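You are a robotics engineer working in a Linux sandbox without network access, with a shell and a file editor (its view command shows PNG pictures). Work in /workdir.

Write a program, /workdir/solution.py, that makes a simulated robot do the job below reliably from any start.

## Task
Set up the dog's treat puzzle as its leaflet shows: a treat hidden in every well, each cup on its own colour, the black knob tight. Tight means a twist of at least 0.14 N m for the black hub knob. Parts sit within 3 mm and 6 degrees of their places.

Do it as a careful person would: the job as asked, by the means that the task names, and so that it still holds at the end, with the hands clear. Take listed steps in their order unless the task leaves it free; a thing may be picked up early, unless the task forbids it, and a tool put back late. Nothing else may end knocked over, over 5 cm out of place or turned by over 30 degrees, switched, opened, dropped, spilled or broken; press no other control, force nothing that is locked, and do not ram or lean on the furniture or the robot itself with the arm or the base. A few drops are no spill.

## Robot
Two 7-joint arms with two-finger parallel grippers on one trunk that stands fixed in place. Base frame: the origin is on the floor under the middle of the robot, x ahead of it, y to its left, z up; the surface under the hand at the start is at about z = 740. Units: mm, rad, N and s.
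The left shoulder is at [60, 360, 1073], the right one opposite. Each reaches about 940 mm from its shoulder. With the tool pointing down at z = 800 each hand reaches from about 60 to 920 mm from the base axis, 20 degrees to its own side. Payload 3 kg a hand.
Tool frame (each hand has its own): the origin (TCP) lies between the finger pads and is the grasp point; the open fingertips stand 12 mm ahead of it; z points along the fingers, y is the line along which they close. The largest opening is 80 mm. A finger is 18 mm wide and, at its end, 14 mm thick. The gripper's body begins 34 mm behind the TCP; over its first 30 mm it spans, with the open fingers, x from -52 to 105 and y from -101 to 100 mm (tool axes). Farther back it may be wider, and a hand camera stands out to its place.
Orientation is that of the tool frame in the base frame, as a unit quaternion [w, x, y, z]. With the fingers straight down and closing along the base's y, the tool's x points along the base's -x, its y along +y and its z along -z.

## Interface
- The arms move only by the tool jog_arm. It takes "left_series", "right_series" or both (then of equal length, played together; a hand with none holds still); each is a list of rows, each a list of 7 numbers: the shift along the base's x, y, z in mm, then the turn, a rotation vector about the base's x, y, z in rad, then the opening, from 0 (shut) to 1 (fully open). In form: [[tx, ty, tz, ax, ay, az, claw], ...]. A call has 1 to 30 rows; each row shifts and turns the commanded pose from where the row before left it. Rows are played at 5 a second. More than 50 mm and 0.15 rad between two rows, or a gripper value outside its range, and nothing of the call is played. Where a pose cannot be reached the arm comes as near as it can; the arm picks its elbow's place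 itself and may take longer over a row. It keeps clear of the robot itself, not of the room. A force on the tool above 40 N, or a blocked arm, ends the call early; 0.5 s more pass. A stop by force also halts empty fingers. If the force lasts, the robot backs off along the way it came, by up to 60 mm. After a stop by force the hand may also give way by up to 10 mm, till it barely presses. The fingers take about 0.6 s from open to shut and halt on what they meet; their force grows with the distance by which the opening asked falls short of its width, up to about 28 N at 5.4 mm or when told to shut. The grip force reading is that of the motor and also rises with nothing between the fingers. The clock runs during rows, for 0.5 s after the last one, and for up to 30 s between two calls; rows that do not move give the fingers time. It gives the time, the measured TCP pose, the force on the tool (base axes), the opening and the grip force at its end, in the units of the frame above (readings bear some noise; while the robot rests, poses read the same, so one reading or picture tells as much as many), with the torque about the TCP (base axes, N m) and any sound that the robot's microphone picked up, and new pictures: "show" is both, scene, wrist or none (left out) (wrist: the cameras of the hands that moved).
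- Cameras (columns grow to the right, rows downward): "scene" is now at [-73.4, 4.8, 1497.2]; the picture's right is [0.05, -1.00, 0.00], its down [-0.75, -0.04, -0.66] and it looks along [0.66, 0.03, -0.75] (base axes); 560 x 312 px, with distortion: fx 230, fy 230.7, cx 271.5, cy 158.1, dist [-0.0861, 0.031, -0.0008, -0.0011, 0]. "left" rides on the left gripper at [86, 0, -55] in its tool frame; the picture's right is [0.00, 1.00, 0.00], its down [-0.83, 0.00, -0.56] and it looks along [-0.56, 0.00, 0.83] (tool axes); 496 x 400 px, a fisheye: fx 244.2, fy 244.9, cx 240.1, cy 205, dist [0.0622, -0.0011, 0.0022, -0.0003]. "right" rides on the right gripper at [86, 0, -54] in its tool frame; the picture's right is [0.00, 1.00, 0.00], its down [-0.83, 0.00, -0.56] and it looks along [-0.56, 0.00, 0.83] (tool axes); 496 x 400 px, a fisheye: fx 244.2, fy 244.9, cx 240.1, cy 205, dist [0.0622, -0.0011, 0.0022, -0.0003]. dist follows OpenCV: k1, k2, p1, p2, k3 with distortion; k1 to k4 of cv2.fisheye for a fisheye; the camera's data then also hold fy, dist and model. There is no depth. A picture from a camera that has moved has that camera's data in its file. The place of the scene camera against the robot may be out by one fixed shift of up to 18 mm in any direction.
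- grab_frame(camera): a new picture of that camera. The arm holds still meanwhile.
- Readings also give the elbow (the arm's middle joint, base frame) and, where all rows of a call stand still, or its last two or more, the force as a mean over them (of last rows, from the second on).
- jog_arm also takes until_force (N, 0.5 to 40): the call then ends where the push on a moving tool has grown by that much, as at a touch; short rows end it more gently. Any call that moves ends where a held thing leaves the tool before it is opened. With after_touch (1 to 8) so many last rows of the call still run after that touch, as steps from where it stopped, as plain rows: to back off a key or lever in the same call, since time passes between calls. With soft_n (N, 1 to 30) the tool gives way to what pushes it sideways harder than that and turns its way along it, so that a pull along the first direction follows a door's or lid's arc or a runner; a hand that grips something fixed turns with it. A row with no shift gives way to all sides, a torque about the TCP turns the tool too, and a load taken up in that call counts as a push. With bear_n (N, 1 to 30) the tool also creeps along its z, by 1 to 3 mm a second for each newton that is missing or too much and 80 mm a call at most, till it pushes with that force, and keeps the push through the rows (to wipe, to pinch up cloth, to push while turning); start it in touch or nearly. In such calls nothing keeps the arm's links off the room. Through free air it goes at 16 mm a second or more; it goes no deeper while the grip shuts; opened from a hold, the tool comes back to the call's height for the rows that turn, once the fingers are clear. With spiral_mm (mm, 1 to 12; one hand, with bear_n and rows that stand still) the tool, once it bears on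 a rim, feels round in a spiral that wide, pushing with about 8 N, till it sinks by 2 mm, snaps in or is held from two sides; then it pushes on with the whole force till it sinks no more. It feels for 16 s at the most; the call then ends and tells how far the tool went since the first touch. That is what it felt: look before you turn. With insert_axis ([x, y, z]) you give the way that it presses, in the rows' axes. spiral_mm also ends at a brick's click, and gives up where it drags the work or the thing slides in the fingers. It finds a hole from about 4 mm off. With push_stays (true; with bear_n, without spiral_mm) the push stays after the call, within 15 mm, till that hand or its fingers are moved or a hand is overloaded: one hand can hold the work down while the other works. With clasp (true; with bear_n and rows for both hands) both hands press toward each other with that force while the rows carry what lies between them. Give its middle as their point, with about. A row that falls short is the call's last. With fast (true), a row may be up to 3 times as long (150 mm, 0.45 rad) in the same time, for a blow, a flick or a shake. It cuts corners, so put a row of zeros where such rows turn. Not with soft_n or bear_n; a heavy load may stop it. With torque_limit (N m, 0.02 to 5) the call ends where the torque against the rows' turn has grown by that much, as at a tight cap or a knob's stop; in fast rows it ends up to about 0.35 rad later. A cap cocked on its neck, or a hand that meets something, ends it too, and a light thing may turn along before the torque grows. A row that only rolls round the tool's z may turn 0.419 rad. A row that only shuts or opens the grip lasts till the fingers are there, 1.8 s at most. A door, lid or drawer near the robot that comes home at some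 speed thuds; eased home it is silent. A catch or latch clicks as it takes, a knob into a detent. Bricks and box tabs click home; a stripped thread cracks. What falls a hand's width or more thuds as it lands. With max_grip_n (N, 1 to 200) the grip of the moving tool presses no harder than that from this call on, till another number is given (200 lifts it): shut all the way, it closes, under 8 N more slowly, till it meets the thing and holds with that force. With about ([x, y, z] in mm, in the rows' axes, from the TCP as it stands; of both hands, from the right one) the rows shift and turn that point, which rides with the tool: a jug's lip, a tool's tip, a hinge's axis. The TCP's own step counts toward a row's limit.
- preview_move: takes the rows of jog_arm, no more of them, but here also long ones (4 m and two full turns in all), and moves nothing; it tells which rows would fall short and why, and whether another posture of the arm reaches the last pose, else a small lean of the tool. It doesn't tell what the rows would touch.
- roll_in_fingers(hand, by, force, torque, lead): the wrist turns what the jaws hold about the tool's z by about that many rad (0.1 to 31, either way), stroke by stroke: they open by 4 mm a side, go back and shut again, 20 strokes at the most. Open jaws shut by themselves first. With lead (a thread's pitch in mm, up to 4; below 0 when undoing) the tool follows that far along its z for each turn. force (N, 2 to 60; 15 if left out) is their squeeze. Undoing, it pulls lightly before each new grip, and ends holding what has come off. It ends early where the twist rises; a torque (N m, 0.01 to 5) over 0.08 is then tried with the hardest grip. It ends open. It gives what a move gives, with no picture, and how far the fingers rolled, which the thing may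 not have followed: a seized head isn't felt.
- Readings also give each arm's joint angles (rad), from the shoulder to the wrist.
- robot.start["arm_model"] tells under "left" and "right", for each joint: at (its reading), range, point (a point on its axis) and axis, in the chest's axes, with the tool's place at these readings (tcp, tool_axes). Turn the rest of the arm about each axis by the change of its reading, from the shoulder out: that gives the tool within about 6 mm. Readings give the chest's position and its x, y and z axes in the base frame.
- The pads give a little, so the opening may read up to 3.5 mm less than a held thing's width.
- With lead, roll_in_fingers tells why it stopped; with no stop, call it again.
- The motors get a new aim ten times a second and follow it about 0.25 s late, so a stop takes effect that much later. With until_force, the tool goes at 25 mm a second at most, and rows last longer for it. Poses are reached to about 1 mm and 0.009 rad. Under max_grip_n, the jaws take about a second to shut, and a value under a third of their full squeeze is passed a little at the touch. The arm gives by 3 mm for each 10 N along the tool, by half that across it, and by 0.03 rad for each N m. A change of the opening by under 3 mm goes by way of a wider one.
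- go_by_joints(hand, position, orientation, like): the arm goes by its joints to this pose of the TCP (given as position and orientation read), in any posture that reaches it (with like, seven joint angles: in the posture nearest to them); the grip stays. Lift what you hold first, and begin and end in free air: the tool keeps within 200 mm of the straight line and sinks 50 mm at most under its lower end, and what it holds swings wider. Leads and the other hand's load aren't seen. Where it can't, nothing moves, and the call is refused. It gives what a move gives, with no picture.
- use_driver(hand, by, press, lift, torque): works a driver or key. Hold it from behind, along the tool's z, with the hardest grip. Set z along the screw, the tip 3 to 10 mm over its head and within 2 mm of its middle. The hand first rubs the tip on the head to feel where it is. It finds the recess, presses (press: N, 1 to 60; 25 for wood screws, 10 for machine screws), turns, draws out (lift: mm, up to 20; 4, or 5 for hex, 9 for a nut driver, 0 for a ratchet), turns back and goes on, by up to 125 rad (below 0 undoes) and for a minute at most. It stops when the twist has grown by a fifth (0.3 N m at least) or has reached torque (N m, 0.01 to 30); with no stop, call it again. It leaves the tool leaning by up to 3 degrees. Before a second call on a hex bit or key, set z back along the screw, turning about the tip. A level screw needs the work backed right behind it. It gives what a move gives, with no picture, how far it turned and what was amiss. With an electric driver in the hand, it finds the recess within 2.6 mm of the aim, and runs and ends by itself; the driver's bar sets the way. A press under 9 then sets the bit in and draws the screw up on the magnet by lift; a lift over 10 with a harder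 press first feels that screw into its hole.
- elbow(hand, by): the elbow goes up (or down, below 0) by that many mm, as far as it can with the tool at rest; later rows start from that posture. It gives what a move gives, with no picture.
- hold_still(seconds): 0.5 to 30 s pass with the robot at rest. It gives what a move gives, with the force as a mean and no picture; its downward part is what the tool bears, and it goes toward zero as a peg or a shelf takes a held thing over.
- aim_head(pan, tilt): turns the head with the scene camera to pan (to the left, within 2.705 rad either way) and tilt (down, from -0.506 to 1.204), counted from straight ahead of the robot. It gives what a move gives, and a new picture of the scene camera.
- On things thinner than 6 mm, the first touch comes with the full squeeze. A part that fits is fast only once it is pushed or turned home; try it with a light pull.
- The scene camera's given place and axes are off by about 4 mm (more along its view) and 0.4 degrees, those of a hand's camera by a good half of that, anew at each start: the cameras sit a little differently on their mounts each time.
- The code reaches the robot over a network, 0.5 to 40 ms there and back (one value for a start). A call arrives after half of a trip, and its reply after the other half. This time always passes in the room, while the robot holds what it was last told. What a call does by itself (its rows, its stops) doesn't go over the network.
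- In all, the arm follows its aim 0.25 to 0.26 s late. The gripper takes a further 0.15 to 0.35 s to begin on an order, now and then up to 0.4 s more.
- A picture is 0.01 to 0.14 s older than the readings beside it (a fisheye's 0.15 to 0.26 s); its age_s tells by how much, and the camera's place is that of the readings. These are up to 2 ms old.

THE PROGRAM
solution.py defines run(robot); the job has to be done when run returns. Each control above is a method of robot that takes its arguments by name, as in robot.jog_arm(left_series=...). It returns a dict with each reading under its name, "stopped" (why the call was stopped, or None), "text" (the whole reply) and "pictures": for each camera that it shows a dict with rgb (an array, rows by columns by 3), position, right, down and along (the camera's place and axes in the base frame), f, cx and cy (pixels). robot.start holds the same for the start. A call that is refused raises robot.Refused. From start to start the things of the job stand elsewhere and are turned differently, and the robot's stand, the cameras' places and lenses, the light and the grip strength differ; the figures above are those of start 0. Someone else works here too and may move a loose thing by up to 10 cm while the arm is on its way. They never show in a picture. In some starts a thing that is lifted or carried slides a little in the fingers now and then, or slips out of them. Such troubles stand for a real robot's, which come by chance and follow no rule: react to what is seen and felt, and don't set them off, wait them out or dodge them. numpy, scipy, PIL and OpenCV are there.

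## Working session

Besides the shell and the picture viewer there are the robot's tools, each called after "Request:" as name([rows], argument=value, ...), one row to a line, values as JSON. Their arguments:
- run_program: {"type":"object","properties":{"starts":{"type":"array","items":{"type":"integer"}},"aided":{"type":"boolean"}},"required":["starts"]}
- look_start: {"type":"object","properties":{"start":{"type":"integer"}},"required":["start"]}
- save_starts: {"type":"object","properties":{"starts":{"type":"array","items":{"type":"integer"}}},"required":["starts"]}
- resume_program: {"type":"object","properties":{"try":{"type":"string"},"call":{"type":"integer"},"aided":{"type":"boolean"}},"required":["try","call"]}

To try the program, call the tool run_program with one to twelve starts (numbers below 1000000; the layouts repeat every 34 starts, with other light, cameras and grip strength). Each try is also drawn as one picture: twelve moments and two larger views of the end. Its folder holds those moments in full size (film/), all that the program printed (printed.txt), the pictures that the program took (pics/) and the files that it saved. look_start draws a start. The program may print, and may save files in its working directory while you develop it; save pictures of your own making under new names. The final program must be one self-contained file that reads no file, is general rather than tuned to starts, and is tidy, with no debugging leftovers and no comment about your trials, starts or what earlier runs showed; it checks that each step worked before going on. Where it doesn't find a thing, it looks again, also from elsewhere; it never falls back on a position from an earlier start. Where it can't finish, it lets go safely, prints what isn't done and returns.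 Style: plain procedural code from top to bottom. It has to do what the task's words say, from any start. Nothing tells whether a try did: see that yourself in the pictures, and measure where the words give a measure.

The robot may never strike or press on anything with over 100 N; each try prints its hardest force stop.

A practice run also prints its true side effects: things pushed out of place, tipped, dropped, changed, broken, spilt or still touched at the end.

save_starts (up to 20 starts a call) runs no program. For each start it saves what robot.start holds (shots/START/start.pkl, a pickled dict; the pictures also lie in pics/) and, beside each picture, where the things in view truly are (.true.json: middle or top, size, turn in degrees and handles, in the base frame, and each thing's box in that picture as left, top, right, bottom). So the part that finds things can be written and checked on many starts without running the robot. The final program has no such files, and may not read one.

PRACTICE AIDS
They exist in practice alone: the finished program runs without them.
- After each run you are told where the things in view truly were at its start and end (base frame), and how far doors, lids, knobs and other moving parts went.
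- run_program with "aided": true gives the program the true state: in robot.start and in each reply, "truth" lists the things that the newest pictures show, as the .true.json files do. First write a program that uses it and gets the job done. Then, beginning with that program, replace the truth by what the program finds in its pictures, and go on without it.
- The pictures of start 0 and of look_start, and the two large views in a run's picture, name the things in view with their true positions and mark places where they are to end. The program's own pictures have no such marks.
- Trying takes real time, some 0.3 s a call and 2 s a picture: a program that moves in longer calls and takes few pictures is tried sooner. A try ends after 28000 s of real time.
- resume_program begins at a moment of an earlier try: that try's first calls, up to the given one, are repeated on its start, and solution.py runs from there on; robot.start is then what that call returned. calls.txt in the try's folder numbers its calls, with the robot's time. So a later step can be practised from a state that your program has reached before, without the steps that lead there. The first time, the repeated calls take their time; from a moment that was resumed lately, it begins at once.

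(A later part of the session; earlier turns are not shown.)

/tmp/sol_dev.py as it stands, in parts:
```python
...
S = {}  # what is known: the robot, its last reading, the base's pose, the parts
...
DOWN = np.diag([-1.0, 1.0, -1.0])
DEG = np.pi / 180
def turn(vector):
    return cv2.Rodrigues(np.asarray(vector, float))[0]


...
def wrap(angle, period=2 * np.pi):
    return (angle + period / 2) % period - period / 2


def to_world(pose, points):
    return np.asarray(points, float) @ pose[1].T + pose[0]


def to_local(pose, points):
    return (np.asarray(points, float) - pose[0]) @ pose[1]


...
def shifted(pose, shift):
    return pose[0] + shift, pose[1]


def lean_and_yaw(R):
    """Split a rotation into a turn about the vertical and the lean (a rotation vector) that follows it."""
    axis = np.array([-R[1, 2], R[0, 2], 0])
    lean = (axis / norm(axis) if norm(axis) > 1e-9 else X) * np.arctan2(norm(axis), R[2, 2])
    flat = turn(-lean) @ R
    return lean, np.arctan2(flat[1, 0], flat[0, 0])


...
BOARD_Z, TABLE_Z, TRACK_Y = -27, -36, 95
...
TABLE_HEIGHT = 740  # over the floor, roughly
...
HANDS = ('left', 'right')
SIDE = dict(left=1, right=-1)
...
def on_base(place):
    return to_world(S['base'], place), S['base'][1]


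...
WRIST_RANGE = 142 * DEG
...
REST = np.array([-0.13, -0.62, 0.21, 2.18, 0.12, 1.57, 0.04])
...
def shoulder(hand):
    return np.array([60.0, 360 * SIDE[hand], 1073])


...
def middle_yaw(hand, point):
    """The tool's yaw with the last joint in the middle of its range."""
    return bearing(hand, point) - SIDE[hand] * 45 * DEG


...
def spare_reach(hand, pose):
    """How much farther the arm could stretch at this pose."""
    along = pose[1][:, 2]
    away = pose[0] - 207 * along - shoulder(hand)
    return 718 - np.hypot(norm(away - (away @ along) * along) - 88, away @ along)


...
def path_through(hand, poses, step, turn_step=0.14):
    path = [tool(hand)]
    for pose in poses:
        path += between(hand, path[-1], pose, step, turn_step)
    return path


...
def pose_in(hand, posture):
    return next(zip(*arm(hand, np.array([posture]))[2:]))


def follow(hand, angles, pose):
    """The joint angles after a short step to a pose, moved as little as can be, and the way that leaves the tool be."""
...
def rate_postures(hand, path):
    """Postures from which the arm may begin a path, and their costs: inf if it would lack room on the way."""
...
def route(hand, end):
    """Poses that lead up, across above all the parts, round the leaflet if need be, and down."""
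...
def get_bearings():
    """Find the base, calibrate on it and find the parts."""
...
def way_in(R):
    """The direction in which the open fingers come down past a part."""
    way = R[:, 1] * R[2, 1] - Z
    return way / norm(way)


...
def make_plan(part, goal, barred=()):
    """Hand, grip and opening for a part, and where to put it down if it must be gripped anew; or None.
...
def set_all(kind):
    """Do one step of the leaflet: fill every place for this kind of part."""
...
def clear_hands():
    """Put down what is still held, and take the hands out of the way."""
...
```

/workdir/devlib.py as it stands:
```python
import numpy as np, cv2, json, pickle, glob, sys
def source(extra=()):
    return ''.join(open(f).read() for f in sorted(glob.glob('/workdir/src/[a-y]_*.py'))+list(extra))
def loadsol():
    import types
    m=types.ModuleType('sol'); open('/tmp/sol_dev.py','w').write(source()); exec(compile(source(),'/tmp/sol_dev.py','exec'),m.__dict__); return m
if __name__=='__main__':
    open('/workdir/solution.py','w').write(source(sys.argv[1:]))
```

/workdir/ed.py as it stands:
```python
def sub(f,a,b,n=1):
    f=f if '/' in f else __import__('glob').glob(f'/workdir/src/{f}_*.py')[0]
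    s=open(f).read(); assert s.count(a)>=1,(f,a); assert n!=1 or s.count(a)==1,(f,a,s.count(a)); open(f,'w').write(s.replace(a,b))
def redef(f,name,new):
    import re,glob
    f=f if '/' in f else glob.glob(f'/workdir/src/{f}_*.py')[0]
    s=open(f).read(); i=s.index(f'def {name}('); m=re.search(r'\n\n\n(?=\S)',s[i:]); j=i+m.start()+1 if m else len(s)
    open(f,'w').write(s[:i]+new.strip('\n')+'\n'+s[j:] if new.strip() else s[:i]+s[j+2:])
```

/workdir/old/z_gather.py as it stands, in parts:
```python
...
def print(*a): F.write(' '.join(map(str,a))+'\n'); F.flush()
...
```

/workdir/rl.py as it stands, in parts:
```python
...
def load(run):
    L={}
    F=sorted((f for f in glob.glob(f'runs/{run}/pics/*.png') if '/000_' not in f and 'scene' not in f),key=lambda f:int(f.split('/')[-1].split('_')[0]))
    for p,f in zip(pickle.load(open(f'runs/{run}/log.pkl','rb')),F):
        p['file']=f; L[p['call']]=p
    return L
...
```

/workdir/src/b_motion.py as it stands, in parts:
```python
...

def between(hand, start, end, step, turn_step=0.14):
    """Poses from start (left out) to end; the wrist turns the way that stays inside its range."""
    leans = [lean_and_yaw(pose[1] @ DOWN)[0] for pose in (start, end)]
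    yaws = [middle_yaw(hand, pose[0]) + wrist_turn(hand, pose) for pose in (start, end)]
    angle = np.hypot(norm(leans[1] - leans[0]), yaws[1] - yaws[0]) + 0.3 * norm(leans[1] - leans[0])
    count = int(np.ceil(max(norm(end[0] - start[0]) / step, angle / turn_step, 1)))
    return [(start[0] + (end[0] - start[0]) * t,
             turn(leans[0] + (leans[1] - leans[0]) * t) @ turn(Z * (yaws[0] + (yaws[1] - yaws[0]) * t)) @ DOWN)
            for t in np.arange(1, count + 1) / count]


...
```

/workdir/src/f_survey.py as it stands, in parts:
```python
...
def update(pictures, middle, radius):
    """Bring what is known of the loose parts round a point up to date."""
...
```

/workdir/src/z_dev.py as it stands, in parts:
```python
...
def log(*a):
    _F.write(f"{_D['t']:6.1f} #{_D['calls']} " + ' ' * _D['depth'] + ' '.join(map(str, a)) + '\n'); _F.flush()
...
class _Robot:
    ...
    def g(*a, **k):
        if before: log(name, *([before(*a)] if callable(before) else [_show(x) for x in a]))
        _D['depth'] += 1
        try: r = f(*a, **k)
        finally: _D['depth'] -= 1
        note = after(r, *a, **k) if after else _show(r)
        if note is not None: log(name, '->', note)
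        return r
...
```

```bash
cd /workdir; cat src/f_survey.py | sed -n 1,140p; grep -n "wrist_turn\|WRIST_RANGE" src/*.py
```

```text
# ---------------------------------------------------------------- the base and the survey

# Views of the base: the wrist's turn in degrees, the tool's lean, the distance, where in the picture.
BASE_VIEWS = ((45, 0, 260, 0.45), (100, 0, 190, 0.6), (20, 0.4, 210, 0.4), (-20, 0, 180, 0.5), (-80, 0, 190, 0.6),
              (-130, 0.3, 200, 0.5))
# Places over a hand's half of the table, for the first survey and for the next.
TABLE_VIEWS = ((30, 200), (-140, 200), (-310, 200)), ((-20, 310), (-30, 70), (-220, 50), (-240, 310))


def base_from_above(picture):
    """The rough pose of the base: the blue patch of its size on a map of the deck's plane."""
    cell, corner = 3, np.array([250, -600, S['deck']])
    cells = corner + cell * np.stack([*np.mgrid[:270, :400], np.zeros((270, 400))], -1)
    if picture['model'] == 'fisheye':
        pixels = project(dict(picture, pose=given_pose(picture)), cells)
    else:
        lens = np.array([[picture['f'], 0, picture['cx']], [0, picture['fy'], picture['cy']], [0, 0, 1]])
        q = to_local(given_pose(picture), cells).reshape(-1, 3)
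        pixels = cv2.projectPoints(q, np.zeros(3), np.zeros(3), lens, np.array(picture['dist']))[0].reshape(270, 400, 2)
    rgb = cv2.remap(picture['rgb'], pixels.astype(np.float32), None, cv2.INTER_LINEAR).astype(float) + 8
    blue = (rgb[..., 2] > 1.6 * rgb[..., 0]) & (rgb[..., 1] > rgb[..., 0]) & (rgb[..., 2] > 1.15 * rgb[..., 1])
    blue = cv2.morphologyEx(blue.astype(np.uint8), cv2.MORPH_OPEN, np.ones((2, 2)))
    blue = cv2.morphologyEx(blue, cv2.MORPH_CLOSE, np.ones((7, 7)))
    for contour in cv2.findContours(blue, cv2.RETR_EXTERNAL, cv2.CHAIN_APPROX_SIMPLE)[0]:
        middle, sides, angle = cv2.minAreaRect(contour[:, 0, ::-1].astype(np.float32) * cell)
        if abs(min(sides) - 205) < 30 and abs(max(sides) - 252) < 30:
            return corner + [*middle, 0], turn(Z * wrap(angle * DEG, np.pi / 2))
    return None


def find_base(pictures):
    """The rough pose of the base, from these pictures or else from new ones of the head's camera."""
    for pose in filter(None, map(base_from_above, pictures)):
        return pose
    if S['working']:
        park(S['working'])
    for pan, tilt in ((0, 0.85), (0.3, 0.7), (-0.3, 0.7), (0, 1.1), (0, 0.55)):
        pose = base_from_above(S['robot'].aim_head(pan=pan, tilt=tilt)['pictures']['scene'])
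        if pose:
            return pose
    raise Stuck('the base is not to be seen')


def views_of_base(hand):
    poses = [view_pose(hand, S['base'][0], span, wrist * SIDE[hand] * DEG, lean, (-aim, 0, 1))
             for wrist, lean, span, aim in BASE_VIEWS]
    return [picture for picture in (look_from(hand, pose) for pose in poses) if picture]


def views_of_table(hand):
    """Pictures of a hand's half of the table, from other places than at the last survey."""
    corner, pictures = to_world(S['bench'], [170, 330 * SIDE[hand], -20]), []
    for _ in range(2):
        pictures += filter(None, [look_at(hand, corner, pictures, 230 - 30 * (S['surveys'] % 3))])
    for x in (130, -60, -250) if S['surveys'] else ():
        pictures += filter(None, [look_at(hand, to_world(S['bench'], [x, 420 * SIDE[hand], -14]), span=200)])
    for x, y in TABLE_VIEWS[S['surveys'] % 2]:
        pictures += filter(None, [look_from(hand, (to_world(S['bench'], [x, y * SIDE[hand], 200]), DOWN))])
    return pictures


def fit_mount(pictures, height_spread):
    """Fit the base's pose and a camera's mounting together. Returns the mounting's correction."""
    spread = [20, 20, height_spread, FIXED, FIXED, 0.1]
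    rough = fit(pictures, BASE_MARKS, S['base'], spread, (12, 8, 5))[0]
    pose, shares, mount = fit(pictures, BASE_MARKS, rough, spread, (8, 5, 3, 2, 2), mount_spread=[3] * 3 + [0.006] * 3)
    if len(pictures) < 3 or np.percentile(shares, 25) < 0.5:
        raise Stuck("the base's outline doesn't fit the pictures")
    S['base'] = pose
    if norm(pose[0] - S['bench'][0]) < 28:
        S['bench'] = pose
    return mount


def touch_deck(hand):
    """The height of the deck, felt with shut fingers on a bare spot."""
    spot = to_world(S['base'], [-35, 45 * SIDE[hand], 22]), S['base'][1] @ DOWN
    touched = travel(hand, spot, 0) and not nudge(hand, -16 * Z, 0.8, until_force=2)
    height = tool(hand)[0][2] - 12.4
    nudge(hand, 20 * Z)
    if not touched or abs(height - S['base'][0][2]) > 3.5:
        raise Stuck('the deck is not where the pictures show it')
    return height


def ring_of(colour, pictures):
    """Where on the base the ring of this colour is."""
    def share(at):
        top = to_world(S['base'], lathe([(16, 6)], *at)[0])
        return sum(cv2.remap(cue(picture, colour), project(picture, top)[None].astype(np.float32), None, 1).sum()
                   for picture in pictures)

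    return max(RING_WELLS, key=share)


def calibrate():
    """Measure the base, its rings and the mounting of both hand cameras. Returns pictures of the whole table."""
    hands = sorted(HANDS, key=lambda hand: SIDE[hand] * S['base'][0][1])
    S['working'], of_base, of_table, mounts = hands[1], {}, {}, {}
    for hand in hands:
        of_base[hand] = views_of_base(hand)
        fit_mount(of_base[hand], 8)
        of_table[hand] = views_of_table(hand)
    S['deck'] = touch_deck(hands[1])
    S['base'] = np.array([*S['base'][0][:2], S['deck']]), S['base'][1]
    for hand in hands:
        mounts[hand] = fit_mount(of_base[hand] + of_table[hand][-3:-1], FIXED)
        for picture in of_base[hand] + of_table[hand]:
            picture['pose'] = compose(picture['pose'], mounts[hand])
    rings = {colour: ring_of(colour, of_base['left'] + of_base['right']) for colour in CUPS}
    if len(set(rings.values())) < len(CUPS):
        raise Stuck("the rings' colours can't be told apart")
    S.update(mount=mounts, rings=rings)
    return of_table['left'] + of_table['right']


def get_bearings():
    """Find the base, calibrate on it and find the parts."""
    S['bench'] = S['base'] = find_base([S['reading']['pictures'][name] for name in ('left', 'right', 'scene')])
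    for tries_left in (2, 1, 0):
        try:
            return update(calibrate(), S['bench'][0], np.inf)
        except Stuck:
            if not tries_left:
                raise
            S['base'] = find_base([])


def move_base(pose):
    """Note the base's new pose; the parts that are set go with it."""
    for part in S['parts']:
        if part['place']:
            part['pose'] = compose(pose, compose(inverse(S['base']), part['pose']))
    S['base'] = pose


def follow_base(pictures):
    """Correct the pose of the base, which stands loose. Returns whether it is about where it was."""
src/b_motion.py:5:WRIST_RANGE = 142 * DEG
src/b_motion.py:32:def wrist_turn(hand, pose):
src/b_motion.py:46:    yaws = [middle_yaw(hand, pose[0]) + wrist_turn(hand, pose) for pose in (start, end)]
src/c_camera.py:73:                    cost = abs(wrist - wrist_turn(hand, here)) + 2 * lean + farther / 25
src/c_camera.py:74:                    if spare_reach(hand, pose) > 12 and abs(wrist_turn(hand, pose)) < WRIST_RANGE:
src/g_plan.py:35:    spare, wrist = spare_reach(hand, pose), wrist_turn(hand, pose)
src/g_plan.py:36:    if spare < 4 or abs(wrist) > WRIST_RANGE or pose[1][2, 2] > -0.45:
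```

```bash
cd /workdir; export OMP_NUM_THREADS=1; sed -n 55,78p src/c_camera.py; sed -n '/^def inspect/,$p' src/f_survey.py; cat > t40.py <<'EOF'
import pickle, numpy as np, devlib, time, glob, types
m=devlib.loadsol(); globals().update({k:v for k,v in m.__dict__.items() if not k.startswith('__')})
np.set_printoptions(precision=2,suppress=True,linewidth=200)
P=pickle.load(open('runs/018_start67/log.pkl','rb'))
p=[q for q in P if q['call']>=516][0]
st=pickle.load(open(sorted(glob.glob('shots/*/start.pkl'))[0],'rb'))
S.update(base=p['base'],bench=p['bench'],parts=p['parts'],working='right',held=dict.fromkeys(HANDS),robot=types.SimpleNamespace(start=st),reading=dict(st),opening=dict.fromkeys(HANDS,33))
S['reading']['right_grip_width']=33
peg=[q for q in S['parts'] if q['kind']=='peg' and not q['place']][0]
def put(q):
    pos,R=pose_in('right',q); S['reading']['right_joint angles']=list(q); S['reading']['right_position']=pos; S['reading']['right_orientation']=np.roll(Rotation.from_matrix(R).as_quat(),1)
def go(path,q):
    T=[np.array([q])]
    for pose in path[1:]:
        a=T[-1]
        for _ in range(2): a=follow('right',a,pose)[0]
        T.append(a)
    return np.concatenate(T)
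put(REST); T=go(path_through('right',route('right',p['tool']),48),REST); q=T[-1]; put(q)
print('look',p['tool'][0],q,spare_reach('right',p['tool']))
def last_joint(hand,pose):
    x,y,_=to_local(pose,shoulder(hand)); return wrap(np.arctan2(y,x)+SIDE[hand]*45*DEG)
wt=m.wrist_turn
def wrist_turn(hand,pose):
    w=wt(hand,pose)
    if spare_reach(hand,pose)<25:
        j=last_joint(hand,pose); return j+wrap(w-j)
    return w
m.wrist_turn=wrist_turn
pose=peg['pose']; point=to_world(pose,Z*11.5)
for spin,pitch,lift,aside,skew in ((210,60,0,3,6),(210,67.5,5,0,6),(217.5,60,0,3,-6),(225,52.5,0,3,-18),(225,60,5,0,-18)):
    R=turn(Z*spin*DEG)@DOWN@turn(Y*pitch*DEG); way=way_in(R); off=-6*R[:,2]-lift*way+aside*np.cross(way,R[:,1])
    A=turn(np.cross(Z,R[:,1])*skew*DEG); g=(point+A@off,A@R)
    over=shifted(g,-way_in(g[1])*50)
    path=path_through('right',route('right',over)+[g],48)
    T=go(path,q); starts,costs=rate_postures('right',path)
    print(spin,pitch,skew,'wt',wrist_turn('right',over)/DEG,len(path),'q7',(T[:,6].min()+0.785)/DEG,(T[:,6].max()+0.785)/DEG,'end',T[-1],'miss',norm(pose_in('right',T[-1])[0]-g[0]),'minspare',min(spare_reach('right',x) for x in path)); print(costs)
EOF
python3 t40.py
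```

```text
def view_cost(target, sight, earlier):
    """The cost of seeing a point from a direction: from low down, as before, or without the table behind it."""
    alike = max([sight @ (p['pose'][0] - target) / norm(p['pose'][0] - target) for p in earlier] + [0])
    return (12 * max(0, np.arccos(sight[2]) - 0.65) + 12 * max(0, 0.7 - np.arccos(min(alike, 1)))
            + 0.25 * max(0, off_table(target - 44 * sight) + 16))


def look_at(hand, target, earlier=(), span=170):
    """Take a picture of a point from above, from another side than in the earlier pictures."""
    take_turn(hand)
    here, boxes, options = tool(hand), obstacles(), []
    for lean in (0, 0.35, 0.7):
        for wrist in np.arange(-135, 136, 22.5) * DEG:
            for aim in ((-0.7, 0, 1), (-0.15, 0, 1), (-0.45, 0.55, 1), (-0.45, -0.55, 1)):
                for farther in (0, 60, 130):
                    pose = view_pose(hand, target, span + farther, wrist, lean, aim)
                    sight = (to_world(pose, CAMERA) - target) / (span + farther)
                    cost = abs(wrist - wrist_turn(hand, here)) + 2 * lean + farther / 25
                    if spare_reach(hand, pose) > 12 and abs(wrist_turn(hand, pose)) < WRIST_RANGE:
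                        options.append((cost + view_cost(target, sight, earlier), pose))
    poses = (pose for _, pose in sorted(options, key=lambda option: option[0])
             if gap(np.linspace(to_world(pose, CAMERA), target, 14)[:-3], boxes) > 12 and has_room(pose))
    return next(filter(None, (look_from(hand, pose) for pose in islice(poses, 80))), None)
def inspect(hand, part):
    """Measure a part and its neighbours from two sides. Returns the part as it is now, and the pictures."""
    point, pictures = part['pose'][0], two_views(hand, part['pose'][0])
    for _ in range(3):
        update(pictures[-2:], point, 125)
        there = [other for other in loose(part['kind']) if norm(other['pose'][0] - point) < 20]
        if not there:
            return None, pictures
        if there[0] is not part and there[0].get('sure'):
            return there[0], pictures[-2:]
        pictures += filter(None, [look_at(hand, point, pictures)])
    forget(there[0])
    return None, pictures
look [ 880.3 -373.8  823.3] [-0.17  1.06  0.21  1.2  -0.24  0.55 -2.72] 46.54626955930473
210 60 6 wt -201.35647967674984 135 q7 -207.80390946428034 133.8559502425465 end [-0.02  1.5   0.17  0.61  1.26  0.42  1.55] miss 0.20770422952839243 minspare 5.179174583408212
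[inf inf inf inf inf inf inf inf inf inf inf inf inf inf inf inf inf inf inf]
210 67.5 6 wt -201.95331651450448 135 q7 -225.67906294812926 119.67758587978679 end [-0.08  1.53  0.37  0.59  1.34  0.4   1.3 ] miss 0.23564353568619026 minspare 5.1231947397456
[inf inf inf inf inf inf inf inf inf inf inf inf inf inf inf inf inf inf inf]
217.5 60 -6 wt -187.47905849422617 131 q7 -211.41291237747117 120.2666322657909 end [-0.02  1.51  0.18  0.6   1.25  0.43  1.31] miss 0.370908353969351 minspare 4.639697746817092
[inf inf inf inf inf inf inf inf inf inf inf inf inf inf inf inf inf inf inf]
225 52.5 -18 wt -174.98680850813412 47 q7 -111.05054756337805 116.88629902913472 end [0.04 1.5  0.03 0.6  1.19 0.42 1.26] miss 0.6027090507477719 minspare 4.339563079865684
[-0.4   0.01  0.    0.03  0.01  0.07  0.02  0.14  0.04  0.23  0.06  0.37  0.09  0.56  0.12  1.9   0.16   inf  0.2 ]
225 60 -18 wt -173.64529351818342 47 q7 -111.05054756337805 104.34118985554551 end [-0.03  1.5   0.2   0.6   1.26  0.45  1.04] miss 0.5722795952295099 minspare 4.501246267866577
[-0.36  0.07  0.02  0.12  0.    0.19  0.    0.29  0.    0.43  0.01  0.62  0.03  1.3   0.05  2.44  0.08   inf  0.11]
```

```bash
cd /workdir; export OMP_NUM_THREADS=1; cat > /tmp/e.py <<'EOF'
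from ed import *
redef('b','wrist_turn','')
sub('b','''def between(hand''','''def last_joint(hand, pose):
    """How far the last joint is from the middle of its range, with the elbow up."""
    x, y, _ = to_local(pose, shoulder(hand) + 35 * np.sqrt(max(0, spare_reach(hand, pose))) * Z)
    return wrap(np.arctan2(y, x) + SIDE[hand] * 45 * DEG)


def wrist_turn(hand, pose):
    """How far the tool is spun from its middle yaw. A tool that leans may be spun by over half a turn."""
    spin = wrap(lean_and_yaw(pose[1] @ DOWN)[1] - middle_yaw(hand, pose[0]))
    if abs(spin) < WRIST_RANGE:
        return spin
    joint = last_joint(hand, pose)
    return joint + wrap(spin - joint)


def between(hand''')
sub('g','''    if spare < 4 or abs(wrist) > WRIST_RANGE or pose[1][2, 2] > -0.45:
        return np.inf
''','''    if spare < 4 or pose[1][2, 2] > -0.45:
        return np.inf
    if abs(wrist) > WRIST_RANGE and (spare > 10 or abs(last_joint(hand, pose)) > WRIST_RANGE + 8 * DEG):
        return np.inf
''')
EOF
PYTHONPATH=. python3 /tmp/e.py; python3 - <<'EOF'
s=open('/workdir/t40.py').read()
a=s.index('def last_joint'); b=s.index("pose=peg['pose']")
s=s[:a]+s[b:]
s=s.replace("print(spin,pitch,skew,'wt'","print(spin,pitch,skew,'j',last_joint('right',g)/DEG,'wt'")
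s+='''
t=time.time(); barred=[]
for k in range(3):
    plan=make_plan(peg,on_base((12,-95,6)),barred); print(time.time()-t)
    if not plan: break
    g=plan['grip']; print(g,wrist_turn('right',g)/DEG,last_joint('right',g)/DEG,spare_reach('right',g),plan['opening'],plan['relay'],plan['hold'][0]); barred.append(plan)
    path=path_through('right',route('right',g),48); print(len(path),rate_postures('right',path)[1])
'''
open('/workdir/t40.py','w').write(s)
EOF
python3 t40.py
```

```text
look [ 880.3 -373.8  823.3] [-0.17  1.06  0.21  1.2  -0.24  0.55 -2.72] 46.54626955930473
210 60 6 j -148.91098064156589 wt -201.35647967674979 50 q7 -111.05054756337805 133.6330669988723 end [-0.    1.5   0.13  0.6   1.31  0.44  1.55] miss 0.2134586884962676 minspare 5.179174583408212
[-0.38  0.04  0.    0.07  0.    0.12  0.    0.2   0.01  0.31  0.02  0.47  0.04  0.87  0.07   inf  0.09   inf  0.13]
210 67.5 6 j -135.2056014399775 wt -201.95331651450437 50 q7 -111.05054756337805 119.48136794769727 end [-0.06  1.52  0.31  0.59  1.41  0.41  1.3 ] miss 0.242392258660586 minspare 5.1231947397456
[-0.32  0.13  0.05  0.19  0.02  0.28  0.01  0.4   0.    0.56  0.    1.07  0.01  1.92  0.02   inf  0.03   inf  0.05]
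217.5 60 -6 j -135.11485129593416 wt -187.47905849422617 47 q7 -111.05054756337805 120.10626852001923 end [-0.01  1.51  0.15  0.6   1.28  0.44  1.31] miss 0.37888999429445813 minspare 4.639697746817092
[-0.38  0.05  0.01  0.08  0.    0.14  0.    0.23  0.01  0.35  0.02  0.52  0.04  1.03  0.06  2.13  0.09   inf  0.13]
225 52.5 -18 j -132.36105880325923 wt -174.98680850813412 47 q7 -111.05054756337805 116.88629902913472 end [0.04 1.5  0.03 0.6  1.19 0.42 1.26] miss 0.6027090507477719 minspare 4.339563079865684
[-0.4   0.01  0.    0.03  0.01  0.07  0.02  0.14  0.04  0.23  0.06  0.37  0.09  0.56  0.12  1.9   0.16   inf  0.2 ]
225 60 -18 j -119.14019966861022 wt -173.64529351818342 47 q7 -111.05054756337805 104.34118985554574 end [-0.03  1.5   0.2   0.6   1.26  0.45  1.04] miss 0.5722795952292067 minspare 4.501246267866577
[-0.36  0.07  0.02  0.12  0.    0.19  0.    0.29  0.    0.43  0.01  0.62  0.03  1.3   0.05  2.44  0.08   inf  0.11]
12.977165937423706
(array([ 946.14, -310.6 ,  776.52]), array([[ 0.48,  0.5 ,  0.72],
       [ 0.17, -0.86,  0.48],
       [ 0.86, -0.1 , -0.5 ]])) -201.65682540225612 -148.91103984455665 5.179166258218515 41 ((array([ 544.09, -247.47,  771.  ]), array([[1., 0., 0.],
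       [0., 1., 0.],
       [0., 0., 1.]])), [0]) [-8.46 -0.   14.35]
49 [-0.38  0.04  0.    0.07  0.    0.12  0.    0.2   0.01  0.32  0.02  0.48  0.04  0.86  0.06   inf  0.09   inf  0.12]
26.034582138061523
```

```bash
cd /workdir; export OMP_NUM_THREADS=1; cat > /tmp/e.py <<'EOF'
from ed import *
sub('b','shoulder(hand) + 35 * np.sqrt(max(0, spare_reach(hand, pose))) * Z)','shoulder(hand) + (150 + 35 * np.sqrt(max(0, spare_reach(hand, pose)))) * Z)')
sub('g','''    if spare < 4 or pose[1][2, 2] > -0.45:
        return np.inf
    if abs(wrist) > WRIST_RANGE and (spare > 10 or abs(last_joint(hand, pose)) > WRIST_RANGE + 8 * DEG):
        return np.inf
''','''    twisted = abs(wrist) > WRIST_RANGE and (spare > 10 or abs(last_joint(hand, pose)) > WRIST_RANGE)
    if spare < 4 or twisted or pose[1][2, 2] > -0.45:
        return np.inf
''')
EOF
PYTHONPATH=. python3 /tmp/e.py; python3 t40.py | grep -v "^\[" ; cat > src/z_exp.py <<'EOF'
# ---- experiment
def _exp(robot):
    S.update(robot=robot, reading=robot.start, working=None, parts=[], surveys=0, wood={}, tight=False,
             deck=TABLE_HEIGHT - TABLE_Z, opening=dict.fromkeys(HANDS, 80), held=dict.fromkeys(HANDS),
             mount=dict.fromkeys(HANDS, (np.zeros(3), np.eye(3))))
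    get_bearings()
    try: set_all('peg')
    except Stuck as e: print(e)
    clear_hands()
_run = _exp
EOF
cp old/src_028/z_exp.py old/z_exp_knob.py; python3 devlib.py src/z_dev.py src/z_exp.py
```

```text
look [ 880.3 -373.8  823.3] [-0.17  1.06  0.21  1.2  -0.24  0.55 -2.72] 46.54626955930473
210 60 6 j -132.3647684671005 wt -201.3564796767498 50 q7 -111.05054756337805 133.6330669988726 end [-0.    1.5   0.13  0.6   1.31  0.44  1.55] miss 0.21345868849570906 minspare 5.1791745834084395
210 67.5 6 j -118.26146802484688 wt -201.9533165145044 50 q7 -111.05054756337805 119.48136794769717 end [-0.06  1.52  0.31  0.59  1.41  0.41  1.3 ] miss 0.24239225866063477 minspare 5.1231947397456
217.5 60 -6 j -118.86564018326207 wt -187.47905849422622 47 q7 -111.05054756337805 120.10626852001924 end [-0.01  1.51  0.15  0.6   1.28  0.44  1.31] miss 0.3788899942948027 minspare 4.639697746816978
225 52.5 -18 j -116.62238265731052 wt -174.98680850813412 47 q7 -111.05054756337805 116.88629902913472 end [0.04 1.5  0.03 0.6  1.19 0.42 1.26] miss 0.6027090507477719 minspare 4.339563079865684
225 60 -18 j -103.04906074594852 wt -173.64529351818342 47 q7 -111.05054756337805 104.34118985554551 end [-0.03  1.5   0.2   0.6   1.26  0.45  1.04] miss 0.5722795952295099 minspare 4.501246267866577
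12.647141933441162
(array([ 946.14, -310.6 ,  776.52]), array([[ 0.48,  0.5 ,  0.72],
       [ 0.17, -0.86,  0.48],
       [ 0.86, -0.1 , -0.5 ]])) -201.65682540225615 -132.36483470276616 5.179166258218515 41 ((array([ 544.09, -247.47,  771.  ]), array([[1., 0., 0.],
       [0., 1., 0.],
       [0., 0., 1.]])), [0]) [-8.46 -0.   14.35]
49 [-0.38  0.04  0.    0.07  0.    0.12  0.    0.2   0.01  0.32  0.02  0.48  0.04  0.86  0.06   inf  0.09   inf  0.12]
25.896488189697266
```

Request:
run_program(starts=[33,67,101], aided=true)

```text
start 33: the program ran to its end; ended at 863 s after 346 calls; force stops 0; side effects: none; picture: runs/029_start33/film.png
truly, at the start (base frame, mm): liver treat middle [459.0, 6.0, 748.0], turned -66.0 degrees; liver treat middle [554.0, -98.0, 757.0], turned 60.0 degrees; liver treat middle [558.0, 167.0, 757.0], turned -68.0 degrees; liver treat middle [415.0, -60.0, 748.0], turned 114.0 degrees; liver treat middle [544.0, -394.0, 757.0], turned -145.0 degrees; liver treat middle [410.0, -205.0, 748.0], turned 29.0 degrees; liver treat middle [528.0, -251.0, 757.0], turned -61.0 degrees; red hiding cup middle [770.0, -253.0, 766.0], turned -90.0 degrees; yellow hiding cup middle [770.0, -328.0, 766.0], turned -90.0 degrees; green hiding cup middle [770.0, -403.0, 766.0], turned -90.0 degrees; orange sliding cover middle [486.0, 128.0, 760.0], turned -47.0 degrees; white locking peg middle [953.0, -307.0, 762.0], turned 78.0 degrees; orange sliding cover middle [494.0, 210.0, 761.0], turned -17.0 degrees; white locking peg middle [838.0, -414.0, 771.0], turned -65.0 degrees; purple spinner wheel middle [760.0, 202.0, 759.0], turned -90.0 degrees; black hub knob middle [461.0, -117.0, 749.0], turned 101.0 degrees
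truly, at the end (base frame, mm): liver treat middle [459.0, 6.0, 748.0], turned -66.0 degrees; liver treat middle [554.0, -98.0, 757.0], turned 60.0 degrees; liver treat middle [558.0, 167.0, 757.0], turned -68.0 degrees; liver treat middle [415.0, -60.0, 748.0], turned 114.0 degrees; liver treat middle [544.0, -394.0, 757.0], turned -145.0 degrees; liver treat middle [410.0, -205.0, 748.0], turned 29.0 degrees; liver treat middle [528.0, -251.0, 757.0], turned -61.0 degrees; red hiding cup middle [770.0, -253.0, 766.0], turned -90.0 degrees; yellow hiding cup middle [770.0, -328.0, 766.0], turned -90.0 degrees; green hiding cup middle [770.0, -403.0, 766.0], turned -90.0 degrees; orange sliding cover middle [486.0, 128.0, 760.0], turned -47.0 degrees; white locking peg middle [953.0, -307.0, 762.0], turned 78.0 degrees; orange sliding cover middle [494.0, 210.0, 761.0], turned -17.0 degrees; white locking peg middle [717.0, 47.0, 782.0], turned -35.0 degrees; purple spinner wheel middle [760.0, 202.0, 759.0], turned -90.0 degrees; black hub knob middle [461.0, -117.0, 749.0], turned 101.0 degrees
a peg couldn't be brought to its place

start 67: the program ran to its end; ended at 766 s after 297 calls; force stops 0; side effects: none; picture: runs/029_start67/film.png
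truly, at the start (base frame, mm): liver treat middle [459.0, 6.0, 748.0], turned -66.0 degrees; liver treat middle [554.0, -98.0, 757.0], turned 60.0 degrees; liver treat middle [558.0, 167.0, 757.0], turned -68.0 degrees; liver treat middle [415.0, -60.0, 748.0], turned 114.0 degrees; liver treat middle [544.0, -394.0, 757.0], turned -145.0 degrees; liver treat middle [410.0, -205.0, 748.0], turned 29.0 degrees; liver treat middle [528.0, -251.0, 757.0], turned -61.0 degrees; red hiding cup middle [770.0, -253.0, 766.0], turned -90.0 degrees; yellow hiding cup middle [770.0, -328.0, 766.0], turned -90.0 degrees; green hiding cup middle [770.0, -403.0, 766.0], turned -90.0 degrees; orange sliding cover middle [486.0, 128.0, 760.0], turned -47.0 degrees; white locking peg middle [953.0, -307.0, 762.0], turned 78.0 degrees; orange sliding cover middle [494.0, 211.0, 761.0], turned -17.0 degrees; white locking peg middle [838.0, -414.0, 771.0], turned -65.0 degrees; purple spinner wheel middle [760.0, 202.0, 759.0], turned -90.0 degrees; black hub knob middle [461.0, -117.0, 749.0], turned 101.0 degrees
truly, at the end (base frame, mm): liver treat middle [459.0, 6.0, 748.0], turned -66.0 degrees; liver treat middle [554.0, -98.0, 757.0], turned 60.0 degrees; liver treat middle [558.0, 167.0, 757.0], turned -68.0 degrees; liver treat middle [415.0, -60.0, 748.0], turned 114.0 degrees; liver treat middle [544.0, -394.0, 757.0], turned -145.0 degrees; liver treat middle [410.0, -205.0, 748.0], turned 29.0 degrees; liver treat middle [528.0, -251.0, 757.0], turned -61.0 degrees; red hiding cup middle [770.0, -253.0, 766.0], turned -90.0 degrees; yellow hiding cup middle [770.0, -328.0, 766.0], turned -90.0 degrees; green hiding cup middle [770.0, -403.0, 766.0], turned -90.0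 degrees; orange sliding cover middle [486.0, 128.0, 760.0], turned -47.0 degrees; white locking peg middle [717.0, -144.0, 782.0], turned -73.0 degrees; orange sliding cover middle [494.0, 211.0, 761.0], turned -17.0 degrees; white locking peg middle [717.0, 47.0, 782.0], turned -35.0 degrees; purple spinner wheel middle [760.0, 202.0, 759.0], turned -90.0 degrees; black hub knob middle [461.0, -117.0, 749.0], turned 101.0 degrees

start 101: the program ran to its end; ended at 863 s after 340 calls; force stops 0; side effects: none; picture: runs/029_start101/film.png
truly, at the start (base frame, mm): liver treat middle [459.0, 6.0, 748.0], turned -66.0 degrees; liver treat middle [554.0, -98.0, 757.0], turned 60.0 degrees; liver treat middle [558.0, 167.0, 757.0], turned -68.0 degrees; liver treat middle [415.0, -60.0, 748.0], turned 114.0 degrees; liver treat middle [544.0, -394.0, 757.0], turned -145.0 degrees; liver treat middle [410.0, -205.0, 748.0], turned 29.0 degrees; liver treat middle [528.0, -251.0, 757.0], turned -61.0 degrees; red hiding cup middle [770.0, -253.0, 766.0], turned -90.0 degrees; yellow hiding cup middle [770.0, -328.0, 766.0], turned -90.0 degrees; green hiding cup middle [770.0, -403.0, 766.0], turned -90.0 degrees; orange sliding cover middle [486.0, 128.0, 760.0], turned -47.0 degrees; white locking peg middle [953.0, -307.0, 762.0], turned 78.0 degrees; orange sliding cover middle [494.0, 210.0, 761.0], turned -17.0 degrees; white locking peg middle [838.0, -414.0, 771.0], turned -65.0 degrees; purple spinner wheel middle [760.0, 202.0, 759.0], turned -90.0 degrees; black hub knob middle [461.0, -117.0, 749.0], turned 101.0 degrees
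truly, at the end (base frame, mm): liver treat middle [459.0, 6.0, 748.0], turned -66.0 degrees; liver treat middle [554.0, -98.0, 757.0], turned 60.0 degrees; liver treat middle [558.0, 167.0, 757.0], turned -68.0 degrees; liver treat middle [415.0, -60.0, 748.0], turned 114.0 degrees; liver treat middle [544.0, -394.0, 757.0], turned -145.0 degrees; liver treat middle [410.0, -205.0, 748.0], turned 29.0 degrees; liver treat middle [528.0, -251.0, 757.0], turned -61.0 degrees; red hiding cup middle [770.0, -253.0, 766.0], turned -90.0 degrees; yellow hiding cup middle [770.0, -328.0, 766.0], turned -90.0 degrees; green hiding cup middle [770.0, -403.0, 766.0], turned -90.0 degrees; orange sliding cover middle [486.0, 128.0, 760.0], turned -47.0 degrees; white locking peg middle [953.0, -307.0, 762.0], turned 78.0 degrees; orange sliding cover middle [494.0, 210.0, 761.0], turned -17.0 degrees; white locking peg middle [717.0, 47.0, 782.0], turned -35.0 degrees; purple spinner wheel middle [760.0, 202.0, 759.0], turned -90.0 degrees; black hub knob middle [461.0, -117.0, 749.0], turned 101.0 degrees
a peg couldn't be brought to its place
```

```bash
cd /workdir; for r in 67 33 101; do echo == $r; awk '/bring peg \[ 12 -95/{f=1} f' runs/029_start$r/log.txt | grep -v "bring peg" | cut -c1-260 | head -34; done
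```

```text
== 67
 206.5 #126  make_plan -> right ([ 241.4 -263.6    0.5] l60 y-153.5) o41 [([ -90.2 -239.9   -5. ] l0 y0.0) [0]]
 232.0 #133  inspect -> right peg([ 248.9 -258.9  -14. ] l0 y0.0) s1.99 err[0.3 0.5 0. ] t0 y78.0
 232.0 #133  make_plan -> right ([ 241.9 -263.2    0.5] l60 y-153.5) o41 [([ -90.2 -239.9   -5. ] l0 y0.0) [0]]
 255.0 #137   still_there -> [-0.2  0.1  0.5] err[0.1 0.6 0.5] t0 y78.0 [93 67 90] fill1.00
 260.5 #141   > jog_arm {'until_force': 3} [ 243.1 -264.4   13.1] F [-0.3, 0.3, 0.4] T [0.03, 0.02, -0.02] w 40.7 | STOP TOUCH 
 262.6 #143  pick -> False w40.7 None
 262.6 #143  make_plan -> right ([ 241.9 -263.2    0.5] l60 y-153.5) o41 [([ -90.2 -239.9   -5. ] l0 y0.0) [0]]
 288.9 #150  inspect -> right peg([ 248.7 -259.   -14. ] l0 y0.0) s1.97 err[0.1 0.4 0. ] t0 y78.0
 288.9 #150  make_plan -> NONE
 288.9 #150  make_plan -> right ([ 241.8 -263.3    0.5] l60 y-153.5) o41 [([ -90.2 -239.9   -5. ] l0 y0.0) [0]]
 317.9 #156  inspect -> right peg([ 248.5 -259.4  -14. ] l0 y0.0) s1.97 err[-0.1 -0.   0. ] t0 y78.0
 317.9 #156  make_plan -> right ([ 241.6 -263.8    0.5] l60 y-153.5) o41 [([ -90.2 -239.9   -5. ] l0 y0.0) [0]]
 341.4 #160   still_there -> [-0.   0.2  0.3] err[-0.2  0.2  0.4] t0 y78.0 [88 65 83] fill1.00
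 345.3 #162   > jog_arm {'until_force': 3} [ 242.2 -264.4   10.2] F [-0.1, -0.4, 0.4] T [-0.01, 0.01, -0.01] w 40.7 | STOP TOUCH 
 347.3 #164  pick -> False w40.7 None
 347.3 #164  make_plan -> right ([ 241.6 -263.8    0.5] l60 y-153.5) o41 [([ -90.2 -239.9   -5. ] l0 y0.0) [0]]
 373.4 #171  inspect -> right peg([ 248.7 -259.   -14. ] l0 y0.0) s1.95 err[0.1 0.4 0. ] t0 y78.0
 373.4 #171  make_plan -> NONE
 373.4 #171  make_plan -> right ([ 241.8 -263.4    0.5] l60 y-153.5) o41 [([ -90.2 -239.9   -5. ] l0 y0.0) [0]]
 404.1 #177  inspect -> right peg([ 248.7 -258.8  -14. ] l0 y0.0) s1.98 err[0.1 0.6 0. ] t0 y78.0
 404.1 #177  make_plan -> right ([ 241.8 -263.2    0.5] l60 y-153.5) o41 [([ -90.2 -239.9   -5. ] l0 y0.0) [0]]
 428.4 #181   still_there -> [-0.1 -0.1  0.4] err[0.  0.5 0.4] t0 y78.0 [95 62 91] fill1.00
 432.4 #183   > jog_arm {'until_force': 3} [ 242.5 -263.8    8.8] F [0.0, 0.2, 0.8] T [-0.01, 0.0, -0.03] w 40.8 | STOP TOUCH 
 434.4 #185  pick -> False w40.8 None
 434.4 #185  make_plan -> right ([ 241.8 -263.2    0.5] l60 y-153.5) o41 [([ -90.2 -239.9   -5. ] l0 y0.0) [0]]
 460.2 #192  inspect -> right peg([ 248.9 -258.9  -14. ] l0 y0.0) s1.98 err[0.2 0.5 0. ] t0 y78.0
 460.2 #192  make_plan -> NONE
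 460.2 #192  make_plan -> right ([ 241.9 -263.3    0.5] l60 y-153.5) o41 [([ -90.2 -239.9   -5. ] l0 y0.0) [0]]
 491.7 #198  inspect -> right peg([ 248.5 -258.5  -14. ] l0 y0.0) s2.00 err[-0.2  0.9  0. ] t0 y78.0
 491.7 #198  make_plan -> right ([ 241.5 -262.8    0.5] l60 y-153.5) o41 [([ -90.2 -239.9   -5. ] l0 y0.0) [0]]
 516.1 #202   still_there -> [-0.  -0.1  0.2] err[-0.2  0.8  0.2] t0 y78.0 [96 65 92] fill1.00
 520.1 #204   > jog_arm {'until_force': 3} [ 242.2 -264.     6.6] F [-0.9, 0.1, 0.6] T [0.0, -0.05, 0.02] w 40.9 | STOP TOUCH 
 522.4 #206  pick -> False w40.9 None
 522.4 #206  make_plan -> right ([ 241.5 -262.8    0.5] l60 y-153.5) o41 [([ -90.2 -239.9   -5. ] l0 y0.0) [0]]
== 33
 190.4 #130   unwind right ([-72.5 117.4  77.5] l40 y121.8) [0.831, 0.733, -0.33, 1.885, -0.78, -0.215, -0.641]
 200.9 #138   unwind -> right ([-288.3 -251.2  476.4] l0 y-0.1) [-0.117, -0.625, 0.199, 2.185, 0.117, 1.564, 0.047]
 216.2 #145  inspect -> right peg([ 248.7 -259.3  -13.9] l0 y0.0) s2.00 err[ 0.5 -0.  -0.1] t0 y78.0
 216.2 #145  make_plan -> right ([ 241.8 -263.7    0.5] l60 y-153.5) o41 [([ -89.9 -240.    -5. ] l0 y0.0) [0]]
 239.1 #149   still_there -> [0.  0.3 0.4] err[0.5 0.2 0.2] t0 y78.0 [90 68 90] fill1.00
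 243.1 #152   > jog_arm {'until_force': 3} [ 243.1 -266.3   17. ] F [-0.2, 0.4, -0.4] T [0.02, 0.03, 0.01] w 40.9 | STOP TOUCH 
 245.2 #154  pick -> False w40.9 None
 245.2 #154  make_plan -> right ([ 241.8 -263.7    0.5] l60 y-153.5) o41 [([ -89.9 -240.    -5. ] l0 y0.0) [0]]
 263.4 #160   unwind right ([ 181.1 -323.7   72.5] l40 y-86.8) [0.0, 0.977, 0.017, 1.422, 0.304, 0.051, 1.222]
 273.3 #168   unwind -> right ([-287.  -250.2  476.6] l0 y0.0) [-0.115, -0.618, 0.201, 2.18, 0.113, 1.566, 0.047]
 282.2 #174  inspect -> right peg([ 248.6 -258.6  -13.9] l0 y0.0) s2.02 err[ 0.4  0.7 -0.1] t0 y78.0
 282.2 #174  make_plan -> NONE
 282.2 #174  make_plan -> right ([ 241.7 -263.     0.5] l60 y-153.5) o41 [([ -89.9 -240.    -5. ] l0 y0.0) [0]]
 310.6 #180  inspect -> right peg([ 248.8 -258.9  -13.9] l0 y0.0) s1.99 err[ 0.5  0.4 -0.1] t0 y78.0
 310.6 #180  make_plan -> right ([ 241.8 -263.2    0.5] l60 y-153.5) o41 [([ -89.9 -240.    -5. ] l0 y0.0) [0]]
 333.9 #184   still_there -> [-0.1  0.1  0.2] err[0.4 0.5 0.1] t0 y78.0 [95 66 94] fill1.00
 337.0 #186   > jog_arm {'until_force': 3} [ 243.1 -264.7   18.1] F [0.1, -0.2, -0.3] T [0.0, -0.01, 0.01] w 41.0 | STOP TOUCH 
 339.0 #188  pick -> False w41.0 None
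 339.0 #188  make_plan -> right ([ 241.8 -263.2    0.5] l60 y-153.5) o41 [([ -89.9 -240.    -5. ] l0 y0.0) [0]]
 366.3 #198  inspect -> right peg([ 248.7 -258.6  -13.9] l0 y0.0) s2.02 err[ 0.4  0.7 -0.1] t0 y78.0
 366.3 #198  make_plan -> NONE
 366.3 #198  make_plan -> right ([ 241.8 -263.     0.5] l60 y-153.5) o41 [([ -89.9 -240.    -5. ] l0 y0.0) [0]]
 394.2 #204  inspect -> right peg([ 248.6 -258.8  -13.9] l0 y0.0) s2.01 err[ 0.3  0.5 -0.1] t0 y78.0
 394.2 #204  make_plan -> right ([ 241.6 -263.2    0.5] l60 y-153.5) o41 [([ -89.9 -240.    -5. ] l0 y0.0) [0]]
 418.9 #208   still_there -> [0.  0.  0.2] err[0.4 0.6 0.1] t0 y78.0 [95 68 92] fill1.00
 422.0 #210   > jog_arm {'until_force': 3} [ 243.5 -264.3   18. ] F [0.4, 0.0, -0.4] T [0.0, 0.03, 0.01] w 40.9 | STOP TOUCH 
 424.0 #212  pick -> False w40.9 None
 424.0 #212  make_plan -> right ([ 241.6 -263.2    0.5] l60 y-153.5) o41 [([ -89.9 -240.    -5. ] l0 y0.0) [0]]
 450.2 #219  inspect -> right peg([ 248.8 -259.2  -13.9] l0 y0.0) s2.01 err[ 0.5  0.1 -0.1] t0 y78.0
 450.2 #219  make_plan -> NONE
 450.2 #219  make_plan -> right ([ 241.8 -263.5    0.5] l60 y-153.5) o41 [([ -89.9 -240.    -5. ] l0 y0.0) [0]]
 480.4 #225  inspect -> right peg([ 248.7 -258.6  -13.9] l0 y0.0) s2.02 err[ 0.4  0.7 -0.1] t0 y78.0
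 480.4 #225  make_plan -> right ([ 241.7 -263.     0.5] l60 y-153.5) o41 [([ -89.9 -240.    -5. ] l0 y0.0) [0]]
 505.7 #229   still_there -> [-0.1 -0.   0.2] err[0.3 0.7 0. ] t0 y78.0 [97 68 96] fill1.00
== 101
 182.9 #112  make_plan -> right ([ 241.7 -263.     0.5] l60 y-153.5) o41 [([ -90.1 -240.    -5. ] l0 y0.0) [0]]
 182.9 #112   unwind right ([-70.4 116.6  78.1] l40 y122.1) [0.778, 0.71, -0.147, 1.962, -0.017, -0.218, -1.412]
 203.2 #120   unwind -> right ([-288.7 -249.6  476.3] l0 y0.0) [-0.113, -0.621, 0.199, 2.182, 0.113, 1.567, 0.049]
 209.4 #123   unwind right ([ 181.9 -325.9   72.5] l40 y-86.5) [-0.094, 0.983, 0.099, 1.429, 0.012, 0.037, 1.428]
 218.0 #131   unwind -> right ([-287.8 -249.8  475.9] l0 y0.1) [-0.112, -0.621, 0.197, 2.185, 0.112, 1.56, 0.049]
 224.4 #134  inspect -> right peg([ 248.7 -259.2  -13.9] l0 y0.0) s1.91 err[ 0.8 -0.7  0.1] t0 y78.0
 224.4 #134  make_plan -> right ([ 241.8 -263.5    0.5] l60 y-153.5) o41 [([ -90.1 -240.    -5. ] l0 y0.0) [0]]
 249.6 #138   still_there -> [0.  0.2 0.3] err[ 0.8 -0.4  0.4] t0 y78.0 [77 66 93] fill0.99
 253.6 #141   > jog_arm {'until_force': 3} [ 242.8 -264.6   18.8] F [-0.2, 0.0, 0.3] T [0.01, -0.04, -0.02] w 40.9 | STOP TOUCH 
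 255.6 #143  pick -> False w40.9 None
 255.6 #143  make_plan -> right ([ 241.8 -263.5    0.5] l60 y-153.5) o41 [([ -90.1 -240.    -5. ] l0 y0.0) [0]]
 285.8 #153  inspect -> right peg([ 248.6 -258.4  -13.9] l0 y0.0) s2.01 err[0.7 0.1 0.1] t0 y78.0
 285.8 #153  make_plan -> NONE
 285.8 #153  make_plan -> right ([ 241.7 -262.8    0.5] l60 y-153.5) o41 [([ -90.1 -240.    -5. ] l0 y0.0) [0]]
 314.0 #159  inspect -> right peg([ 248.6 -258.8  -13.9] l0 y0.0) s2.01 err[ 0.7 -0.3  0.1] t0 y78.0
 314.0 #159  make_plan -> right ([ 241.7 -263.2    0.5] l60 y-153.5) o41 [([ -90.1 -240.    -5. ] l0 y0.0) [0]]
 336.4 #163   still_there -> [-0.   0.   0.2] err[ 0.7 -0.3  0.2] t0 y78.0 [96 69 95] fill0.99
 340.6 #166   > jog_arm {'until_force': 3} [ 242.8 -264.2   15.6] F [0.0, -0.4, 0.0] T [0.01, 0.04, 0.0] w 40.7 | STOP TOUCH 
 342.6 #168  pick -> False w40.7 None
 342.6 #168  make_plan -> right ([ 241.7 -263.2    0.5] l60 y-153.5) o41 [([ -90.1 -240.    -5. ] l0 y0.0) [0]]
 357.2 #171   unwind right ([ 180.2 -324.7   72.6] l40 y-86.0) [0.089, 0.984, -0.068, 1.391, 0.649, 0.086, 0.944]
 367.4 #179   unwind -> right ([-288.  -249.2  476.2] l0 y0.2) [-0.113, -0.62, 0.201, 2.182, 0.115, 1.566, 0.047]
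 377.3 #185  inspect -> right peg([ 248.7 -258.5  -13.9] l0 y0.0) s2.03 err[ 0.8 -0.   0.1] t0 y78.0
 377.3 #185  make_plan -> NONE
 377.3 #185  make_plan -> right ([ 241.8 -262.9    0.5] l60 y-153.5) o41 [([ -90.1 -240.    -5. ] l0 y0.0) [0]]
 406.7 #191  inspect -> right peg([ 248.8 -259.2  -13.9] l0 y0.0) s2.02 err[ 0.9 -0.7  0.1] t0 y78.0
 406.7 #191  make_plan -> right ([ 241.9 -263.5    0.5] l60 y-153.5) o41 [([ -90.1 -240.    -5. ] l0 y0.0) [0]]
 430.8 #195   still_there -> [-0.1  0.2  0.1] err[ 0.8 -0.4  0.1] t0 y78.0 [91 71 90] fill0.99
 435.4 #198   > jog_arm {'until_force': 3} [ 240.8 -264.8   10.5] F [0.4, -0.4, 0.3] T [0.02, -0.01, 0.01] w 40.6 | STOP TOUCH 
 437.4 #200  pick -> False w40.6 None
 437.4 #200  make_plan -> right ([ 241.9 -263.5    0.5] l60 y-153.5) o41 [([ -90.1 -240.    -5. ] l0 y0.0) [0]]
 468.3 #210  inspect -> right peg([ 248.9 -258.1  -13.9] l0 y0.0) s1.97 err[0.9 0.4 0.1] t0 y78.0
 468.3 #210  make_plan -> NONE
 468.3 #210  make_plan -> right ([ 241.9 -262.5    0.5] l60 y-153.5) o41 [([ -90.1 -240.    -5. ] l0 y0.0) [0]]
```

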